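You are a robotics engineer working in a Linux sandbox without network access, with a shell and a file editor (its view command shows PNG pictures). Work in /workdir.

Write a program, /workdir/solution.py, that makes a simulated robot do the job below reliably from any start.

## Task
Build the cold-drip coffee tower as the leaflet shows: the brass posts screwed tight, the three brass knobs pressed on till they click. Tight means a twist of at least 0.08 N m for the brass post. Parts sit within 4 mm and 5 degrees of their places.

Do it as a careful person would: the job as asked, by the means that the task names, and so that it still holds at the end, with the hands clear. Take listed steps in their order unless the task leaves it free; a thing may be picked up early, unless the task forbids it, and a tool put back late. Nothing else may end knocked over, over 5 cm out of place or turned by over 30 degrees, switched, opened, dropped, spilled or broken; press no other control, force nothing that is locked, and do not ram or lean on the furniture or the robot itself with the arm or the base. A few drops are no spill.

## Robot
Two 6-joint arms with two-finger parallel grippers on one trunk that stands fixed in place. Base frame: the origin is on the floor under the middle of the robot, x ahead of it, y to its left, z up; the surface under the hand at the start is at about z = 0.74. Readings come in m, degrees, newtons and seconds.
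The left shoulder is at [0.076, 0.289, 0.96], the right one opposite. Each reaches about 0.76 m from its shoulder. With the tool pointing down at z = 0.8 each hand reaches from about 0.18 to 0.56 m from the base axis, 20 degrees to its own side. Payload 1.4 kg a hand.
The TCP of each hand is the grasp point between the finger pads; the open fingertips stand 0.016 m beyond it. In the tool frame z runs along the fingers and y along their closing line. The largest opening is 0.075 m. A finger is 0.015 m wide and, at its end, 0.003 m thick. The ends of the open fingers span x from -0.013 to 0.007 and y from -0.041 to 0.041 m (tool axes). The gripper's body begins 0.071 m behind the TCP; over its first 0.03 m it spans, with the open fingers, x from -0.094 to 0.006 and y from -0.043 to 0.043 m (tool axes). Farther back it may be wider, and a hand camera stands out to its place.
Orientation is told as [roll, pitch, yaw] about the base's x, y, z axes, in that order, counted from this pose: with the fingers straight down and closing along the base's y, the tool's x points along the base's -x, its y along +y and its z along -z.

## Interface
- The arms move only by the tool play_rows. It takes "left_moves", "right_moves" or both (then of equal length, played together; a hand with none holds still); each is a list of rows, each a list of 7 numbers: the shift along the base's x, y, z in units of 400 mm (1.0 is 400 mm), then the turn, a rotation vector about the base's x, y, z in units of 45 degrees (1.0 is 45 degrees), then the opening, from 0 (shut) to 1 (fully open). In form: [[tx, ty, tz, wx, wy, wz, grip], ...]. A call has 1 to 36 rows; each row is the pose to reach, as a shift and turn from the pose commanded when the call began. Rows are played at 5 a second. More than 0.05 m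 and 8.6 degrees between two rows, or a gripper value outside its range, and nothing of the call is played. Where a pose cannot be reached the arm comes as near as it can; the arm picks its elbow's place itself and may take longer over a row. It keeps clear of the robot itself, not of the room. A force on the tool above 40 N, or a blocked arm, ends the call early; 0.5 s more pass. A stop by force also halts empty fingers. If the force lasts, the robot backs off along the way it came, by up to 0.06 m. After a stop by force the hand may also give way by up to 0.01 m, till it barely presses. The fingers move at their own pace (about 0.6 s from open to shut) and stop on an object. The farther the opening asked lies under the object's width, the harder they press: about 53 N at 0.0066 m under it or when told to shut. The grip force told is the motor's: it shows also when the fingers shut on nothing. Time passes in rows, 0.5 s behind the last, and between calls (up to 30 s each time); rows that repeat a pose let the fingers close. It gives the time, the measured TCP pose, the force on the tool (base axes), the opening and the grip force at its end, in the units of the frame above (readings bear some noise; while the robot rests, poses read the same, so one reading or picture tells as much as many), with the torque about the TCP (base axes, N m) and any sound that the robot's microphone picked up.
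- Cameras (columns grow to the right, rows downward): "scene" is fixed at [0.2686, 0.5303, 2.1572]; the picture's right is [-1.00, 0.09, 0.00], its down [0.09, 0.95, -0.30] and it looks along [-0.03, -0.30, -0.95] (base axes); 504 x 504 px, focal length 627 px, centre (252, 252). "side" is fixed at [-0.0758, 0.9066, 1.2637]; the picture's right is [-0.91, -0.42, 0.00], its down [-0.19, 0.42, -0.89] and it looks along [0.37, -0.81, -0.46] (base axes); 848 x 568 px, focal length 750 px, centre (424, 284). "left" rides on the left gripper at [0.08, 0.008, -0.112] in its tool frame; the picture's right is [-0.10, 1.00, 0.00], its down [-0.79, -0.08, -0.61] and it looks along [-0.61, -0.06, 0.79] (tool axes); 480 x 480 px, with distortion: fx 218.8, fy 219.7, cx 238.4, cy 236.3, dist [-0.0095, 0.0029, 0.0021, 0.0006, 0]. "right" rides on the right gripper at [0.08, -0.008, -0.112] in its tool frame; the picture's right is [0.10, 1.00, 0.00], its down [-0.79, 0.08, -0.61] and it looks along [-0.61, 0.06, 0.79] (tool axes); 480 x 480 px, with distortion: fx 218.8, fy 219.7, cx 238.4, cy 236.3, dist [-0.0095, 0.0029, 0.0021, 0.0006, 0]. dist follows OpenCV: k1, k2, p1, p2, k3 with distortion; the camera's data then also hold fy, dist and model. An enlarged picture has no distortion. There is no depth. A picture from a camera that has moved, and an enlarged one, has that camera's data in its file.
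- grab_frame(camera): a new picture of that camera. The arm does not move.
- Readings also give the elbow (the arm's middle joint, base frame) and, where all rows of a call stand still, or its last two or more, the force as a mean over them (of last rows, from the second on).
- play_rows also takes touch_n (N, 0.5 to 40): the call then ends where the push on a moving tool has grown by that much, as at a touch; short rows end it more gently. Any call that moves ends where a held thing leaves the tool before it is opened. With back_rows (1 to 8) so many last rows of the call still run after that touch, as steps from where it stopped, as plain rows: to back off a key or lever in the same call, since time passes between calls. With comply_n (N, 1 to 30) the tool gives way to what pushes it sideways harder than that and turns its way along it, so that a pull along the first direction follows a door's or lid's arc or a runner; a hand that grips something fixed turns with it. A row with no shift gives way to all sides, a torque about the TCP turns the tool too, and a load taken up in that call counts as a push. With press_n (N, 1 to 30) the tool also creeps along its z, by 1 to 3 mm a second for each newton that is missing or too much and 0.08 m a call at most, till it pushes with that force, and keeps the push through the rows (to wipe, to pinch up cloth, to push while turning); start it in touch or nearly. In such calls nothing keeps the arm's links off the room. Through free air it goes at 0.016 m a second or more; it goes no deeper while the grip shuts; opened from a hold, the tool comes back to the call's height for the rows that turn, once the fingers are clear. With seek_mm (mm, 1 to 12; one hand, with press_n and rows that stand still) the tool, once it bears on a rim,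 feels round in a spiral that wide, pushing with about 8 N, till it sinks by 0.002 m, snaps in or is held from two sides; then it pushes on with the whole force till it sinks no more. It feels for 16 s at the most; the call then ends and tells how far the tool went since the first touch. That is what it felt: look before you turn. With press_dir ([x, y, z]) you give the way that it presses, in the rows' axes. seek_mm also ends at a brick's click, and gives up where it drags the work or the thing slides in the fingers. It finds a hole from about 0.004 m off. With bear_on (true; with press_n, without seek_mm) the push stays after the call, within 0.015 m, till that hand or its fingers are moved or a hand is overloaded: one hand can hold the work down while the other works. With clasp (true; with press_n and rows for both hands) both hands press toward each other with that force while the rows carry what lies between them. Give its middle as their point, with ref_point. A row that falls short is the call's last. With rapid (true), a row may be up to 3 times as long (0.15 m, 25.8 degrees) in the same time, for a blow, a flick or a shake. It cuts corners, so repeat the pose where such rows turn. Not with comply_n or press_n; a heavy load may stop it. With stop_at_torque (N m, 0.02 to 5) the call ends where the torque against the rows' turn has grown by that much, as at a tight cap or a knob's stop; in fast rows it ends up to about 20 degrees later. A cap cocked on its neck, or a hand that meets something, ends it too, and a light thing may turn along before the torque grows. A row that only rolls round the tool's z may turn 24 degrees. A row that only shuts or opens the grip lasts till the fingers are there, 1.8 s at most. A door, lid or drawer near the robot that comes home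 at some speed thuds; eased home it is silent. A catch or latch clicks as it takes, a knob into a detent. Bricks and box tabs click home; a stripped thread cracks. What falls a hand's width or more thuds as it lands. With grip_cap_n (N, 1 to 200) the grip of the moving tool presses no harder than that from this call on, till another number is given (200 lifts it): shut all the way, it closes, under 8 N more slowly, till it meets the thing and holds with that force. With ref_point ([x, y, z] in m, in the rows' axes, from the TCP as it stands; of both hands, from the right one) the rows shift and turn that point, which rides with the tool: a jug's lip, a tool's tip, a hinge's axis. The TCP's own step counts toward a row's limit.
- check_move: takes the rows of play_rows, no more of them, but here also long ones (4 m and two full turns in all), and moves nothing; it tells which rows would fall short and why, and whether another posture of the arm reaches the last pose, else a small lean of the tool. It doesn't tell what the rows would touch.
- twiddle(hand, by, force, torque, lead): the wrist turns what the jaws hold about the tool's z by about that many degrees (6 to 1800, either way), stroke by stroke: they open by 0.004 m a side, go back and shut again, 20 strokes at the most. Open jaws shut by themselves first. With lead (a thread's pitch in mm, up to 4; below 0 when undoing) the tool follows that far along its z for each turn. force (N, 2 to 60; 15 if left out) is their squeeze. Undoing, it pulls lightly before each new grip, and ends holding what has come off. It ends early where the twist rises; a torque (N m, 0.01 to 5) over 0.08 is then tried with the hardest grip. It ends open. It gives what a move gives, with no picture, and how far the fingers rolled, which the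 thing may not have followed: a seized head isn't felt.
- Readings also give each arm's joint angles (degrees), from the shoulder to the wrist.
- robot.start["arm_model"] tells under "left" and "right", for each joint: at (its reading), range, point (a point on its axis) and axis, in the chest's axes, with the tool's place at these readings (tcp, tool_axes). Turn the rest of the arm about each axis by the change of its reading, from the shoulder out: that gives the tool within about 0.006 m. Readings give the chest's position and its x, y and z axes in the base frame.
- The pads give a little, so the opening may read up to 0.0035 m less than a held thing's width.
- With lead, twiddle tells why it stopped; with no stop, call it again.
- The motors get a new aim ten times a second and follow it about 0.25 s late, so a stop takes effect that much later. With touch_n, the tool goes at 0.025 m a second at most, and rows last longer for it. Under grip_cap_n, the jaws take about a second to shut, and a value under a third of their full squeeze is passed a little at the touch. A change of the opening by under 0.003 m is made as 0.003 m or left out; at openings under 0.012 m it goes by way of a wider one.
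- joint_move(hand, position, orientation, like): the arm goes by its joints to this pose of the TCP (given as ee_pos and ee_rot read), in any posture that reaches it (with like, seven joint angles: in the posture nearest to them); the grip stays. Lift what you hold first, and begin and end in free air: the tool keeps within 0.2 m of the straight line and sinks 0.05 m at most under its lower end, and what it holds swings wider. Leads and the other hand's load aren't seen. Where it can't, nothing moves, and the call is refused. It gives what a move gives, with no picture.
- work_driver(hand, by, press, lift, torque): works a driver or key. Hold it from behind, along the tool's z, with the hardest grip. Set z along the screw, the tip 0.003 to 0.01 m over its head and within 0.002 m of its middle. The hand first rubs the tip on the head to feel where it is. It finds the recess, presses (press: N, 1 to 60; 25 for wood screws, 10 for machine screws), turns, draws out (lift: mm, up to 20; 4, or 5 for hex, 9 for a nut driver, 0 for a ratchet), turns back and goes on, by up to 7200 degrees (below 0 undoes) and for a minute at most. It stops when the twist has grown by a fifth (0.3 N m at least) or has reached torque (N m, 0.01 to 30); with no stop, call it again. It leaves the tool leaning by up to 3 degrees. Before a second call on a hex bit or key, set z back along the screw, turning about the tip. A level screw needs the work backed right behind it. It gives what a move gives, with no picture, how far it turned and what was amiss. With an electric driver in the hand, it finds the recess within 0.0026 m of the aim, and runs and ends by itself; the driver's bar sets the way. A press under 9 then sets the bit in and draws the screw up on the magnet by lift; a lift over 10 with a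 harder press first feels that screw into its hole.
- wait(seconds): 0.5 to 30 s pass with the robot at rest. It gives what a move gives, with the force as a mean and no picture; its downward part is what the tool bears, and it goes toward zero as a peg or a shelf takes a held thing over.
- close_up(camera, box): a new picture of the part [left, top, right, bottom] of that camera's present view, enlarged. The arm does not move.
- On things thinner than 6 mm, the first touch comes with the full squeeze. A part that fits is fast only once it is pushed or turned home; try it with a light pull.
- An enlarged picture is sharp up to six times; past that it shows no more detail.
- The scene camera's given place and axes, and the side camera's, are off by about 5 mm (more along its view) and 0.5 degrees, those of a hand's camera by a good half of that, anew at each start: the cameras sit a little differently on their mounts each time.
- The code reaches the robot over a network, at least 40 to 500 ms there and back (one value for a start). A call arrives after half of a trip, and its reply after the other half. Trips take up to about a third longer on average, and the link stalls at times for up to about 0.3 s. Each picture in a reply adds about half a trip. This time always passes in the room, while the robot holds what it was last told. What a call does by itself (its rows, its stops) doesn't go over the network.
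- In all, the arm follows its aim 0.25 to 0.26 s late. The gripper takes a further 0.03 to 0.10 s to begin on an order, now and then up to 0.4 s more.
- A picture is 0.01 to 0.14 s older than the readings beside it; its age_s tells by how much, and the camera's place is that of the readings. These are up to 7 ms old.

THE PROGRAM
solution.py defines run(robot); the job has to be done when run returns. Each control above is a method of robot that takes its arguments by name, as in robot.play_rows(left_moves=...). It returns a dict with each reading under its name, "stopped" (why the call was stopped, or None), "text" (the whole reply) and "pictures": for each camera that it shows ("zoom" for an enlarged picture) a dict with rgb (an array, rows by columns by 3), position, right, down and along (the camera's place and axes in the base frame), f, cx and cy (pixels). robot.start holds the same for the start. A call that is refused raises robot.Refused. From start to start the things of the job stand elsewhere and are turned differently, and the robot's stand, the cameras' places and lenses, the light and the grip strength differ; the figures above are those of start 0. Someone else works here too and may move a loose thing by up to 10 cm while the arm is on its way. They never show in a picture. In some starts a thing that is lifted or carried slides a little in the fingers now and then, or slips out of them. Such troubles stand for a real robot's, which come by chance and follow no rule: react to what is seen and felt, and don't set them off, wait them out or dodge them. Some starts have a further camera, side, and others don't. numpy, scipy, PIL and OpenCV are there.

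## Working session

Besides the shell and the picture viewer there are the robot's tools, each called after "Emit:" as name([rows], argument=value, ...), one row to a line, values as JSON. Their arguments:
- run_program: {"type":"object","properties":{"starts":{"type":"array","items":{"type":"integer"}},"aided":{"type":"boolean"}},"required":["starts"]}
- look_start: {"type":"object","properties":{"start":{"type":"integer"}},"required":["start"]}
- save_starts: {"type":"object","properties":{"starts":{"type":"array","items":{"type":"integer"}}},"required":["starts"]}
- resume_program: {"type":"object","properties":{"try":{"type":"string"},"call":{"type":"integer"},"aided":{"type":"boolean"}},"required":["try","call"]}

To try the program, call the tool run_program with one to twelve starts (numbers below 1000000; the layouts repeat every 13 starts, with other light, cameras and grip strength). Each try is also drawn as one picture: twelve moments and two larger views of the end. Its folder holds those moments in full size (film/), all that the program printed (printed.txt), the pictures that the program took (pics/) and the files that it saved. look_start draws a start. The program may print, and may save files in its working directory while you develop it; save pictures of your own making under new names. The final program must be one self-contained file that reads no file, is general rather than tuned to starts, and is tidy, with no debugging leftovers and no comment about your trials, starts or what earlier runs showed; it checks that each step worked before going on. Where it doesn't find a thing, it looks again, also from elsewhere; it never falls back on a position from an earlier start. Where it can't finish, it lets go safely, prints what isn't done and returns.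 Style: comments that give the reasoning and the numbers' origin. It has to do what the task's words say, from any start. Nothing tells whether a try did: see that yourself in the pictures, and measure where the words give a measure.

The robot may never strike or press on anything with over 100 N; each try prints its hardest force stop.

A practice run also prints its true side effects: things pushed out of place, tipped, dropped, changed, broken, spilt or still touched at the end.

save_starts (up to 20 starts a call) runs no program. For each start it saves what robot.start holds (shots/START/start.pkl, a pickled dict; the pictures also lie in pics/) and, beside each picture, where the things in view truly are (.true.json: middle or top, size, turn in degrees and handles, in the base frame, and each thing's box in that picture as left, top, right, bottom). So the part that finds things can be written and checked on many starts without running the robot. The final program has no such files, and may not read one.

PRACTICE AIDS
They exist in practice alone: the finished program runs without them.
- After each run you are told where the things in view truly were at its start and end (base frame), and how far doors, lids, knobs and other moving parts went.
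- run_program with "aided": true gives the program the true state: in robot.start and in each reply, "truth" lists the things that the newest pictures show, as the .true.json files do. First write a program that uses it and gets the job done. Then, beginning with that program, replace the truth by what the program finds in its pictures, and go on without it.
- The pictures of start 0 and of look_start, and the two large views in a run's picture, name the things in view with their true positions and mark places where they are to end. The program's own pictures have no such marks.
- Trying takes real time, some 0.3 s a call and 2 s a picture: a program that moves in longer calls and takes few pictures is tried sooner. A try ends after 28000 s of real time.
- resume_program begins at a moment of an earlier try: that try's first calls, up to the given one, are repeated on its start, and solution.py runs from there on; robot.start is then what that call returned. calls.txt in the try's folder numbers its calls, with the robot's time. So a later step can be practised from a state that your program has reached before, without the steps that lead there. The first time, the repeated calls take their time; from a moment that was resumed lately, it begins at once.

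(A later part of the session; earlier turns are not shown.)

```bash
cd /workdir; sed -n 1,540p src/f_job.py
```

```text
# ------------------------------------------------------------------- the job

class Handling:
    """How a kind is held and where it goes.  In mm: its width between the pads, the
    fingertips' heights over its underside, the height of its seat over the table, how
    far above that it first meets the tower, and where it rests till it is driven
    home.  In N: the grip and its weight."""

    def __init__(self, width, tips, seat, entry, rest, grip, weight):
        self.width, self.seat, self.entry, self.rest = MM * np.array([width, seat, entry, rest])
        self.tips, self.grip, self.weight = MM * np.array(tips), grip, weight
        self.release = self.width + 9 * MM


# In the leaflet's order.  Glass and thin plastic get a gentle grip, metal and wood the full one.
HANDLING = {KIT[name]: Handling(*figures) for name, figures in {
    "brass post": (15, (52, 66), 18, 11, 4, 200, 1.4),
    "carafe": (58, (33,), 18, 5, 0, 28, 0.7),
    "dark shelf": (22, (2,), 108, 22, 0, 200, 0.4),
    "cup": (56, (30,), 100, 18, 0, 28, 0.5),
    "screen": (13, (7, 12), 136, 12, 0, 200, 0.2),
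    "black post": (15, (36, 50), 118, 12, 0, 200, 0.5),
    "pale shelf": (27, (2,), 190, 18, 0, 200, 0.4),
    "knob": (18, (4.5, 8), 200, 8, 3, 200, 0.3),
    "tank": (58, (52,), 182, 16, 0, 28, 0.5),
    "lid": (18, (16,), 253, 7, 0, 200, 0.2)}.items()}
# A part that has tumbled is this wide (mm) at these heights on its axis, where it may be taken.
# From this lean (degrees) it falls upright by itself, with a good margin.
RIGHTING = {KIT[name]: (width * MM, MM * np.array(heights), lean * DEG) for name, (width, heights, lean) in {
    "brass post": (15, (20, 45, 70), 0), "black post": (15, (18, 38, 58), 0), "knob": (18, (12.5,), 15),
    "carafe": (58, (32,), 12), "cup": (56, (33,), 12), "tank": (58, (48,), 6),
    "screen": (47, (1,), 50), "lid": (58, (9,), 48)}.items()}
BASE, BRASS_POST, KNOB = KIT["base"], KIT["brass post"], KIT["knob"]
INSETS = ("carafe", "cup", "screen", "tank", "lid")
PAD = MM * np.array([-2, 0, 8])  # where the pads hold a part's axis, in tool axes
PIN = 6 * MM  # the thickness of a post's pin
# At full reach only a narrow band of tilts is left before the camera would meet the table.
TILTS, WIDE_TILTS = DEG * np.r_[-30:46:7.5, 48:61:2], DEG * np.arange(-60, 76, 5)
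SKEWS = DEG * np.arange(-20, 21, 10)  # what the open fingers have room for
# Aims (outward, aside) for one go after the other.  A part that lands short slides outward and in.
SEARCH = MM * np.array([(-0.6, 0), (-0.6, 0), (-2.2, 0), (1, 0), (-1, 1.3), (-1, -1.3), (-3.5, 0), (2.5, 0),
                        (1, 1.3), (1, -1.3), (-2.5, 1.3), (-2.5, -1.3)])


class Part:
    def __init__(self, kind, T):
        self.kind, self.T = kind, T
        self.fast = kind not in (BRASS_POST, KNOB)  # these must be screwed or pressed home
        self.screwed = 0.0  # angle that it was turned by on its stud
        self.missed = False  # whether the last look for it in the tower failed
        self.studied = False  # whether it was seen from two sides

    def lean(self):
        """The lean at which it would rest on the bare table."""
        return self.kind.tumbled(self.T) * (90 * DEG if self.kind.post else lean_of(self.T))

    def width(self):
        return RIGHTING[self.kind][0] if self.lean() else HANDLING[self.kind].width

    def grasps(self):
        """(cost, family of grasps) for all ways to take it as it rests; a low, steep grasp is best."""
        kind, T = self.kind, self.T
        if not self.lean():
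            return [(slant(tilt) + 0.4 * k, family) for tilt, (k, tip) in product(TILTS, enumerate(HANDLING[kind].tips))
                    for family in grasps(kind, tilt, tip)]
        # The fingers close level, 2.5 mm over the table at the least, and across its axis or nearly.
        floor = apply(T, kind.hull)[:, 2].min() + 2.5 * MM
        ways = YAWS if T[2, 2] < -0.9 else np.arctan2(T[1, 2], T[0, 2]) + np.r_[SKEWS, SKEWS + np.pi]
        # A steep post is taken as high up as a standing one, or its top would meet the gripper's body.
        heights = HANDLING[kind].tips + 8 * MM if kind.post and T[2, 2] > 0.5 else RIGHTING[kind][1]
        return [(slant(tilt), inv(T) @ tool_pose((x, y, max(z, floor + overhang(tilt))), half, tilt) @ pose(-PAD))
                for x, y, z in apply(T, np.outer(heights, UP))
                for tilt in WIDE_TILTS for half in np.split(ways, 2)]


class Hold:
    """A part in a hand: its width there, the lean at which it rested, and its
    pose in tool axes, as it was taken and as it was last seen."""

    def __init__(self, arm, part, H):
        self.arm, self.part, self.width, self.taken, self.H = arm, part, part.width(), H, H
        self.lean, self.shape = part.lean(), part.kind.look(part.T).shape

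    def empty(self):
        return self.arm.width < (PIN / 2 if self.part.kind.post else self.width - 6 * MM)

    def hang(self):
        """Take it that a post has slid till the pads closed on its pin, the top fifth of it."""
        tips = apply(inv(self.taken), finger_points(0))[:, 2].min()
        self.H = self.taken = self.taken @ pose((tips - 0.8 * self.part.kind.height - 2 * MM) * UP)
        self.width = PIN

    def rise(self, T=np.eye(4)):
        return rise_of(self.part.kind, inv(self.H), T)

    def leeway(self):
        """The pads fix it across their faces; it may sink and swing between them."""
        to_part = inv(self.taken)
        across = unit(np.cross(to_part[:3, 1], UP))
        R, pad = np.c_[across, np.cross(UP, across), UP], apply(to_part, PAD)
        spreads = [1 * MM, 0.4 * MM, 3 * MM, 0.8 * DEG, 2 * DEG, 1.5 * DEG if self.part.kind.plate else 1e-4]
        return np.block([[R, np.cross(pad, R.T).T], [0 * R, R]]) * spreads

    def slips(self):
        """Poses that it may have slid into: up to 27 mm down, swung by up to 14 or drooping by up to 10 degrees."""
        steps = [(0, 0, sink, 0, swing, 0) for sink in (0, -3, -6, -9) for swing in (-7, -3.5, 0, 3.5, 7)]
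        steps += [(0, 0, 0, droop, swing, 0) for droop in (-12, -6, 6, 12) for swing in (-3.5, 0, 3.5)]
        return self.taken @ nudge(np.array(steps) @ self.leeway().T)


def outline(kind, T, margin=0.0):
    """Points round a part."""
    return apply(T, np.vstack([circle(kind.radius + margin, z, 16)[0] for z in (-margin, kind.height + margin)]))


def opening_for(width):
    return min(width + 15 * MM, FULL - 2 * MM)


def slant(tilt):
    """The cost of a tilt; a slight one gives the camera the best view."""
    return (tilt / (45 * DEG) - 0.3) ** 2


def overhang(tilt):
    """How far the fingertips reach below the pads' middle."""
    return -apply(tool_pose((0, 0, 0), 0.0, tilt), finger_points(0) - PAD)[:, 2].min()


def grasps(kind, tilt, tip):
    """Tool poses in an upright part's axes, in families whose members are alike by its symmetry."""
    up = (tip + overhang(tilt)) * UP
    if not kind.plate:
        return [tool_pose(up, YAWS, tilt) @ pose(-PAD)]
    # One finger goes into the shelf's hole, the other onto the middle of a side (45 mm out).
    sides = DEG * np.array([60, 180, 300])
    web = (45 * MM - HANDLING[kind].width / 2) * heading(sides) + up
    return [tool_pose(web, sides + way, tilt) @ pose(-PAD) for way in (90 * DEG, -90 * DEG)]


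def squared(grasp, T):
    """A round part's pose in tool axes once the pads, closing at `grasp`, have centred and squared it.
    Its axes are spun so that x points down as it rests at T, or else away from the hand."""
    H, height = inv(grasp), apply(grasp, PAD)[2]
    axis = unit(H[:3, 2] * (1, 0, 1))
    x = np.cross((0, 1, 0), axis)
    x *= np.copysign(1, x @ (UP - 9 * (T @ grasp)[2, :3]))
    return pose(apply(H, height * UP) * (1, 0, 1) - height * axis, np.c_[x, np.cross(axis, x), axis])


def rise_of(kind, grasp, T=np.eye(4)):
    """How far the hand must go up for its fingertips to pass over a part that rests as at T."""
    return max(apply(T, kind.hull)[:, 2].max() - apply(T @ grasp, finger_points(0))[:, 2].min(), 0.01) + 0.015


def rests(kind, spots, lean=0.0):
    """Poses for a part at each of these spots, turned all ways."""
    return spots[..., None, :, :] @ upright(yaw=CORNER_TURNS if kind.plate else YAWS) @ kind.resting(lean)


class Job:
    def __init__(self, robot):
        self.robot = robot
        self.arms = [Arm(robot, "left"), Arm(robot, "right")]
        self.base = None  # the tower's pose
        self.built = [(BASE, np.zeros(3))]  # kinds and their places in the tower
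        self.loose = []
        self.stands = np.full(CELLS, TABLE)
        self.rack = []  # where posts stood
        self.shift = np.zeros(3)  # of the robot in the scene camera's reckoning, which all poses share
        self.area = None  # bounds of what is surely table
        self.vain = []  # where a part was looked for in vain
        self.fallen = set()  # kinds of which one went astray, and may have tumbled
        self.held = None
        self.pending = None  # the part that was let go at its place but is not finished
        self.surveys = 0
        self.last = None  # the arm that worked last

    # What stands where

    def tower(self):
        return [] if self.base is None else [(kind, self.base @ pose(at)) for kind, at in self.built]

    def things(self, without=None):
        return self.tower() + [(part.kind, part.T) for part in self.loose if part is not without]

    def room(self, arm, without=None):
        ground = self.stands.astype(np.float32)

        def column(a, b, radius, top):
            patch = np.zeros(CELLS, np.float32)
            ends = (tuple(int(k) for k in cell(np.asarray(p) + self.shift)[::-1]) for p in (a, b))
            np.maximum(ground, cv2.line(patch, *ends, top, round(2 * radius / CELL)), out=ground)
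        # The robot's platform and mast, the shoulder, and the parked other arm.
        (x, right), (_, left) = (cell(self.shift + PLATFORM * (1, side, 0)) for side in (-1, 1))
        ground[:x, right:left] = PLATFORM[2]
        other = self.arms[arm is self.arms[0]]
        column((0, 0, 0), (0, 0, 0), 0.04, 2.0)
        column(arm.shoulder, arm.shoulder, 0.06, 1.0)
        column(other.shoulder, self.parking(other)[:3, 3], 0.06, 2.0)
        for spot in self.rack:
            column(spot - self.shift, spot - self.shift, 0.034, TABLE + RACK_TOP)
            column(spot - self.shift, spot - self.shift, 0.007, TABLE + RACK_TOP + 0.01)  # its peg
        return Room(ground, self.things(without))

    def tower_shape(self, without=INSETS):
        """As far as it is built; as a rule without the parts that sit in it with play."""
        shape = Shape()
        for kind, at in self.built:
            if kind.name not in without:
                shape.add(kind.shape, at)
        return shape

    def tower_kind(self):
        """The tower as one thing to search for; its top plate gives the colour."""
        if len(self.built) == 1:
            return BASE
        top, at = [(kind, at) for kind, at in self.built if kind.plate][-1]
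        kind = Kind("base", self.tower_shape(()), 82, 29, top.colour, [(38, (at[2] + top.probes[0, 2]) / MM)])
        kind.period = 2 * np.pi
        return kind

    def lacking(self):
        """How many of each kind are not in the tower yet."""
        counts = {kind: kind.count - sum(other is kind for other, _ in self.built) for kind in KIT.values()}
        return {kind: count for kind, count in counts.items() if count}

    def due(self):
        """The kind that the leaflet asks for next, if any."""
        return next((kind for kind in HANDLING if kind in self.lacking()), None)

    def places(self, kind):
        """A kind's free places in the tower.  The far corner comes first, so that
        the hand need not reach over a done one."""
        places = (CORNERS if kind.count > 1 else np.zeros((1, 3))) + HANDLING[kind].seat * UP
        places = [at for at in places if all(other is not kind or norm(at - used) > MM for other, used in self.built)]
        return sorted(places, key=lambda at: -apply(self.base, at)[0])

    # Getting about

    def parking(self, arm):
        """Out to the side, clear of the other arm and of the scene camera's view."""
        side = np.sign(arm.shoulder[1]) * 80 * DEG
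        return tool_pose(arm.shoulder + 0.2 * heading(side) + 0.99 * UP, side, 0.0)

    def parked(self, arm):
        return norm(arm.tool()[:3, 3] - self.parking(arm)[:3, 3]) < 0.05

    def park(self, arm):
        if not self.parked(arm):
            self.travel(arm, self.parking(arm), alone=False)

    def travel(self, arm, goal, opening=None, alone=True):
        """Go to a pose over and round what stands in the way."""
        if alone:
            self.park(self.arms[arm is self.arms[0]])
        q, slack = arm.solve(goal)
        part = self.held.part if self.held and self.held.arm is arm else None
        load = np.zeros((0, 3)) if part is None else outline(part.kind, self.held.H)
        way, gap = self.room(arm, part).route(arm, q, max(arm.width, opening or 0), load)
        LOG('travel', arm.side, goal[:3, 3] * 1e3, 'gap', gap * 1e3, 'slack', slack / DEG)
        if slack < -DEG or gap < 0:
            raise Trouble(f"the {arm.side} hand has no clear way to {goal[:3, 3].round(2)}")
        path = [arm.q]
        for q in way:
            # Each leg starts and ends gently, as the soft joints would cut a fast corner.
            distance = norm(arm.tool(q)[:3, 3] - arm.tool(path[-1])[:3, 3])
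            length = max(distance / 0.03, abs(q - path[-1]).max() / (6 * DEG))  # in rows
            if length > 0.01:
                share = (1 - np.cos(np.linspace(0, np.pi, 4 + int(1.2 * length))[1:])) / 2
                path += list(path[-1] + np.outer(share, q - path[-1]))
        if len(path) > 1 and not arm.trace(path[1:], opening):
            if arm.hitch != "out of reach" or norm(offset(arm.tool(), goal)[:3]) > 0.012:
                arm.barred.append(q)
                raise Trouble(f"the {arm.side} arm did not get there: {arm.hitch}")
        elif arm.astray():
            LOG('!! ASTRAY', (arm.command - arm.q) / DEG)
            arm.jump(arm.command)

    def visit(self, arm, tools):
        """Go with an open hand to the first of these poses that is easy and well clear."""
        q, slack = arm.solve(tools)
        good = (slack > 5 * DEG) & (self.room(arm).clearance(arm, q, FULL) > 0.025) & (tools[:, 2, 3] > 0.87)
        if good.any():
            self.travel(arm, tools[good.argmax()], FULL)
        return good.any()

    # Looking round

    def scene_sights(self):
        """Enlarged pictures of the table, each with the patches to search in it."""
        for arm in self.arms:
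            self.park(arm)
        lens, sights = View(self.robot.start["pictures"]["scene"]), []
        for patches in PATCHES.reshape(2, 2, 4, 2, 3).swapaxes(1, 2).reshape(8, 4, 3):
            points = apply(inv(lens.pose), patches.mean(0) + box((-180, 180), (-180, 180), (0, 100), (2, 2, 2)))
< truncated lines 299-302 >
...om"]), patches))
        return sights

    def hand_sights(self, arm):
        """The same from three high poses of a hand, for its half of the table.  They
        differ from survey to survey, so that a second look sees what the first did not."""
        sights, side = [], np.sign(arm.shoulder[1])
        patches = PATCHES[side * PATCHES[:, 1] > -0.1]
        for bearing, tilt in ((-15, 3), (20, 28), (-35, 28)):
            bearing = side * (bearing + 18 * np.sin(2.3 * self.surveys)) * DEG
            reach, z = np.mgrid[0.28:0.14:-0.03, 1.1:0.97:-0.02].reshape(2, -1, 1)
            if not self.visit(arm, tool_pose(arm.shoulder + reach * heading(bearing) + z * UP, bearing, tilt * DEG)):
                continue
            camera = inv(arm.tool() @ arm.mount)
            cover = [(finger_shape(FULL), inv(arm.mount)), *((kind.bulk, camera @ T) for kind, T in self.tower())]
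            spots = box((-75, 75), (-75, 75), (10, 60), (4, 4, 2))
            shares = np.array([arm.lens.uncovered(apply(camera, patch + spots), cover).mean() for patch in patches])
            sights += [(arm.look(patch + box((-100, 100), (-100, 100), (0, 90), (2, 2, 2))), patch[None])
                       for patch in patches[shares > 0.4]]
            patches = patches[shares < 0.9]
        self.park(arm)
        return sights

    def survey(self, hands=True, tower=False):
        """Find all loose parts anew, and the tower if asked.  Gives the cameras' sights."""
        cameras = [self.scene_sights(), *map(self.hand_sights, self.arms * hands)]
        DUMP(self, f'cams{self.surveys}', [[(v.rgb, v.focal, v.centre, v.pose, p) for v, p in c] for c in cameras])
        self.surveys += hands
        wanted, self.loose = self.lacking(), []
        if self.pending:
            wanted[self.pending.kind] -= 1
            self.loose.append(self.pending)
        wanted, taken = ({self.tower_kind(): 1, **wanted}, []) if tower else (wanted, self.things())
        finds = weigh(cameras, wanted, taken, self.stands, self.fallen, self.vain)
        for kind, T in choose(finds, wanted, taken, 0.22):
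            LOG('found', kind.name, (T @ kind.centre)[:3, 3] * 1e3, 'lean %.0f yaw %.0f' % (lean_of(T) / DEG, np.arctan2(T[1, 2], T[0, 2]) / DEG * kind.tumbled(T)), [(round(t[0], 2), bool(t[3].cover)) for t in finds if t[1] is T])
            if kind.name != "base":
                self.loose.append(Part(kind, T))
            else:  # its corners look alike; each keeps its number
                yaw = 0 if self.base is None else yaw_of(self.base)
                self.base = upright(T[:3, 3], yaw + wrap(yaw_of(T) - yaw, BASE.period))
        return cameras

    def calibrate(self, arm):
        """Learn the arm's errors from pictures of the base, taken in postures that differ widely."""
        sightings, fingers, arm.errors = [], None, 0 * arm.errors
        for yaw, tilt, distance in ((0, 15, 0.27), (-50, 5, 0.24), (50, 5, 0.24), (25, 32, 0.22), (-25, 32, 0.3),
                                    (0, 0, 0.2), (-65, 20, 0.22), (65, 20, 0.22), (0, 45, 0.24)):
            # The base shows 23 degrees above the picture's middle, clear of the fingers.
            more, back = (grid.ravel() for grid in np.mgrid[0:31:10, 0:0.17:0.02])
            camera = tool_pose(self.base[:3, 3], arm.bearing(self.base[:3, 3]) + yaw * DEG, (tilt + more) * DEG)
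            camera = camera @ pose(rotation=arm.mount[:3, :3]) @ pose(np.outer(distance + back, (0, 0.39, -0.92)))
            if not self.visit(arm, camera @ inv(arm.mount)):
                continue
            if fingers is None:
                view, shape = arm.look(apply(arm.tool(), [(0, -0.06, 0.02), (0, 0.06, -0.03)])), finger_shape(arm.width)
                view.cover, shape.solids = [], []
                fingers = view.find(shape, inv(arm.mount), 8 * MM, np.diag(np.repeat([3 * MM, 0.2 * DEG], 3)))
            doubt = 1.0 if len(sightings) < 3 else 0.3
            view = arm.look(outline(BASE, self.base, 0.04 * doubt))
            fit = view.find(BASE.shape, inv(view.pose) @ self.base, 0.05 * doubt,
                            doubt * np.diag(np.repeat([0.015, 3 * DEG], 3)), self.cover(view.pose), count=5)
            if fit.score > 0.55:
                sightings.append((arm.q + arm.play, fit, self.base))
                arm.calibrate(sightings, fingers)
        if len(sightings) < 4:
            arm.errors = 0 * arm.errors
            self.vain.append((0, self.base, BASE))
            raise TowerLost(f"the {arm.side} hand's camera does not find the base")
        LOG('calibrated', arm.side, arm.errors[:3] * 1e3, arm.errors[3:9] / DEG, arm.errors[9:15] * U6, arm.errors[15:])
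        q = np.array([sighting[0] for sighting in sightings])
        return (arm.tool(q) - arm.chain(q)[0])[:, :3, 3].mean(0)

    def get_ready(self):
        """Calibrate both arms on the base, then find the parts."""
        self.base = None
        for hands in (False, True):
            if self.base is None:
                self.survey(hands, tower=True)
        if self.base is None:
            raise TowerLost("the base is not to be seen")
        # The readings are right on average, so their mean error is the scene camera's.
        self.shift = np.mean([self.calibrate(arm) for arm in self.arms], axis=0) * (1, 1, 0)
        cameras = self.survey()
        again = choose(detect(cameras[0], {BASE: 1}, [], self.stands), {BASE: 1}, [], 0.45)
        if any(apart(T, self.base) > 6 * MM for _, T in again):
            raise TowerLost("the base was moved during the calibration")
        self.stands = stand_heights(cameras, [T[:3, 3] for _, T in self.things()])
        self.rack = [part.T[:3, 3] for part in self.loose if part.kind.post]
        self.area = ConvexHull([T[:2, 3] for _, T in self.things()]).equations

    def cover(self, camera, without=None, frame=False):
        """What may hide things from a camera, in its axes; the tower's frame only if asked."""
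        things = [(kind.bulk, T) for k, (kind, T) in enumerate(self.things(without))
                  if (frame or k >= len(self.built) or kind.name in INSETS) and apart(T, camera) < 0.4]
        return [(shape, inv(camera) @ T) for shape, T in [*things, (DECK, pose(self.shift))]]

    def share(self, arm, part, tool):
        """How much of a part the hand's camera sees from a pose."""
        camera = tool @ arm.mount
        return arm.lens.uncovered(apply(inv(camera) @ part.T, part.kind.hull), self.cover(camera, part, True)).mean()

    def vantages(self, arm, part, least):
        """Poses that show more than the share `least` of a part, the easiest first."""
        centre = (part.T @ part.kind.centre)[:3, 3]
        tools = np.vstack([tool_pose(centre, YAWS[::2], tilt) @ pose(-back * UP)
                           for tilt in WIDE_TILTS[6:-5:3] for back in (0.07, 0.13)])
        cost = self.room(arm).ease(arm, tools, 0.0, opening_for(part.width()), 0.0)
        return (tools[k] for k in np.argsort(cost) if cost[k] < 3 and self.share(arm, part, tools[k]) > least)

    def check_found(self, part, score):
        if score < 0.35:
            self.vain.append((score, part.T, part.kind))
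            self.pending = None
            raise Lost(f"the {part.kind.name} is not where it was")

    def study(self, part):
        """Fit a fallen post from two sides, as one picture tells its height and lean but poorly."""
        kind, centre = part.kind, (part.T @ part.kind.centre)[:3, 3]
        if part.studied or not (kind.post and part.lean()):
            return
        arm = min(self.arms, key=lambda arm: norm(arm.shoulder - centre))
        tools = np.reshape(list(self.vantages(arm, part, 0.5)), (-1, 4, 4))
        self.check_found(part, len(tools))
        rays = unit((tools @ arm.mount)[:, :3, 3] - centre)
        crossing = np.minimum(abs(cross(rays[:, None], rays) @ part.T[:3, 2]), 0.7)  # 45 degrees are enough
        views = []
        for k in divmod(crossing.argmax(), len(tools)):
            self.travel(arm, tools[k], opening_for(part.width()))
            views.append(arm.look(centre + 0.09 * np.vstack([BALL, -BALL])))
        table = table_tint(views, *centre[:2])

        def fit_at(T):
            score, leeway = 0.0, leeway_of(kind, 0.015, 0.01, 8 * DEG, 8 * DEG, T)
            for view in views:
                fit = view.find(kind.shape, inv(view.pose) @ T, 0.025, leeway, self.cover(view.pose, part, True), 2)
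                T, leeway = view.pose @ fit.T, fit.widened(1.2 * MM, 0.5 * DEG)  # the arm's errors differ by posture
                colour = likeness(tints_at(view, apply(T, kind.probes), table), kind.colour).mean() / 0.25
                score += fit.score * min(colour, 1) / 2
            return score, T
        yaws = np.arctan2(part.T[1, 2], part.T[0, 2]) + DEG * np.array([-40, -15, 0, 15, 40, 140, 180, 220])
        starts = [pose(centre - (T @ kind.centre)[:3, 3]) @ T for T in kind.tumbles(yaws)]
        score, T = max(map(fit_at, [part.T, *starts]), key=lambda fit: fit[0])
        [SNAP(view, [(kind.shape, inv(view.pose) @ T, self.cover(view.pose, part, True))], f'study {score:.2f}') for view in views]
        LOG('STUDY', kind.name, round(score, 2), (T @ kind.centre)[:3, 3] * 1e3, 'lean %.0f yaw %.0f' % (lean_of(T) / DEG, np.arctan2(T[1, 2], T[0, 2]) / DEG), 'crossing %.2f' % crossing.max())
        self.check_found(part, score)
        part.T, part.studied = T, True

    def locate(self, arm, part):
        """A loose part's pose as the hand's camera sees it now."""
        kind, doubted = part.kind, part.kind in self.fallen and part is not self.pending
        reach = 0.03 if doubted else 0.015
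        view = arm.look(outline(kind, part.T, reach))
        cover = self.cover(view.pose, part, frame=True)

        def fit_at(T):
            if kind.tumbled(T):  # it may lean on something
                leeway = leeway_of(kind, reach, 4 * MM, 3 * DEG, 7 * DEG, T)
            else:  # a post may stand on the rack or on the table
                leeway = leeway_of(kind, reach, 3 * MM + (kind.floor - TABLE) / 3, 0.25 * DEG + lean_of(T) / 4, T=T)
            return view.find(kind.look(T).shape, inv(view.pose) @ T, reach, leeway, cover, count=4)
        fit = fit_at(part.T)
        if part.lean() and not part.studied:  # from afar its ends are easily mixed up
            spot = pose((*(part.T @ kind.centre)[:2, 3], TABLE))
            yaws = np.arctan2(part.T[1, 2], part.T[0, 2]) + np.array([0, np.pi])
            others = [fit_at(spot @ T) for T in [np.eye(4), *kind.tumbles(yaws)]]
            fit = max([fit, *others], key=lambda other: other.score + 0.02 * (other is fit))
        T = view.pose @ fit.T
        SNAP(view, [(kind.look(T).shape, fit.T, cover)], f'locate {kind.name} {fit.score:.2f}')
        LOG('locate', kind.name, round(fit.score, 2), offset(part.T, T) * U6)
        self.check_found(part, fit.score)
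        return levelled(T) if lean_of(T) < 4 * DEG else T

    def sight_tower(self, arm, at, close=None):
        """The tower's pose as the hand's camera sees it round the place `at`.  A wide
        picture tells the distance; a `close` one, if given, sharpens the rest."""
        view = arm.look(apply(self.base, np.vstack([circle(0.08, at[2] + dz, 12)[0] for dz in (-0.02, 0.02)])))
        shape, cover = self.tower_shape(), self.cover(view.pose)

        def fit_at(yaw, reach):
            return view.find(shape, inv(view.pose) @ self.base @ upright(yaw=yaw), reach,
                             leeway_of(BASE, reach / 2, lean=0.4 * DEG), cover)
        fit, usual = fit_at(0.0, 10 * MM), 0.7 - 0.012 * len(self.built)  # the taller, the more edges are faint
        if fit.score < usual:  # the base is loose, and may have turned or slid
            again = max((fit_at(yaw, 0.03) for yaw in DEG * np.arange(-15, 16, 5)), key=lambda other: other.score)
            LOG('  again', round(fit.score, 2), round(again.score, 2), offset(fit.T, again.T) * U6)
            fit = again if again.score > fit.score + 0.04 else fit
        tower = view.pose @ fit.T
        SNAP(view, [(shape, fit.T, cover)], f'tower {fit.score:.2f}')
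        LOG(f'  tower {fit.score:.2f} {offset(self.base @ pose(at), tower @ pose(at)) * U6}')
        if fit.score < usual - 0.17:
            raise TowerLost("the tower is not where it was")
        if close:
            fit = close.refine(shape, inv(close.pose) @ tower, 2 * fit.leeway, self.cover(close.pose), (1, 0.6, 0.4))
            LOG(f'   close {fit.score:.2f} {offset(tower @ pose(at), close.pose @ fit.T @ pose(at))[:3] * 1e3}')
            tower = close.pose @ fit.T
        self.base = levelled(tower @ pose(at[2] * UP), TABLE)
        return tower

    def sight_held(self, *points):
        """Fit the held part anew in a picture that also takes in `points`."""
        hold, kind = self.held, self.held.part.kind
        arm = hold.arm
        if hold.empty():
            raise Lost(f"the {kind.name} has slipped from the fingers")
        if arm.width < hold.width - 6 * MM:
            LOG('!! HANGS')
            hold.hang()
        view = arm.look(np.vstack([outline(kind, arm.tool() @ hold.H, 6 * MM), *points]))
        taken, leeway = inv(arm.mount) @ hold.taken, hold.leeway()
        cover = [(DECK, inv(view.pose) @ pose(self.shift))]
        fit = view.find(hold.shape, taken, 6 * MM, leeway, cover)
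        if fit.score < 0.45 or norm(inv(leeway) @ offset(taken, fit.T)) > 3:  # it has slid a little
            again = view.find(hold.shape, taken, 20 * MM, 4 * leeway, cover, count=6)
            if again.score > max(fit.score - 0.02, 0.45):
                fit, hold.taken = again, arm.mount @ again.T
        if fit.score < 0.6:  # or far; a chance match among so many may win by up to 0.1
            again = max((view.refine(hold.shape, inv(arm.mount) @ H, 2 * leeway, cover) for H in hold.slips()),
                        key=lambda other: other.score)
            if again.score > fit.score + 0.14:
                LOG('!! SLID', round(fit.score, 2), round(again.score, 2), offset(fit.T, again.T) * U6)
                fit, hold.taken = again, arm.mount @ again.T
        hold.H, hold.part.T = arm.mount @ fit.T, view.pose @ fit.T
        SNAP(view, [(hold.shape, fit.T, cover)], f'held {fit.score:.2f}')
        LOG('  held', kind.name, round(fit.score, 2), offset(hold.taken, hold.H) * U6, 'w %.1f' % (arm.width * 1e3))
        return view

    def sight_seated(self, view, kind, seat, cover):
        """Fit a part near its seat; pins and holes leave it little play."""
        play = 1.5 * MM if kind.name in INSETS else 0.7 * MM
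        return view.find(kind.shape, inv(view.pose) @ seat, 8 * MM, leeway_of(kind, play, 3 * MM, 1.5 * DEG), cover)

    # Planning

    def approach(self, kind, grasp):
        """How far above its seat a part is brought in; the carafe comes down between the posts."""
        return 0.13 if kind.name == "carafe" else max(HANDLING[kind].entry + 0.02, rise_of(kind, grasp))

    def options(self, part):
```

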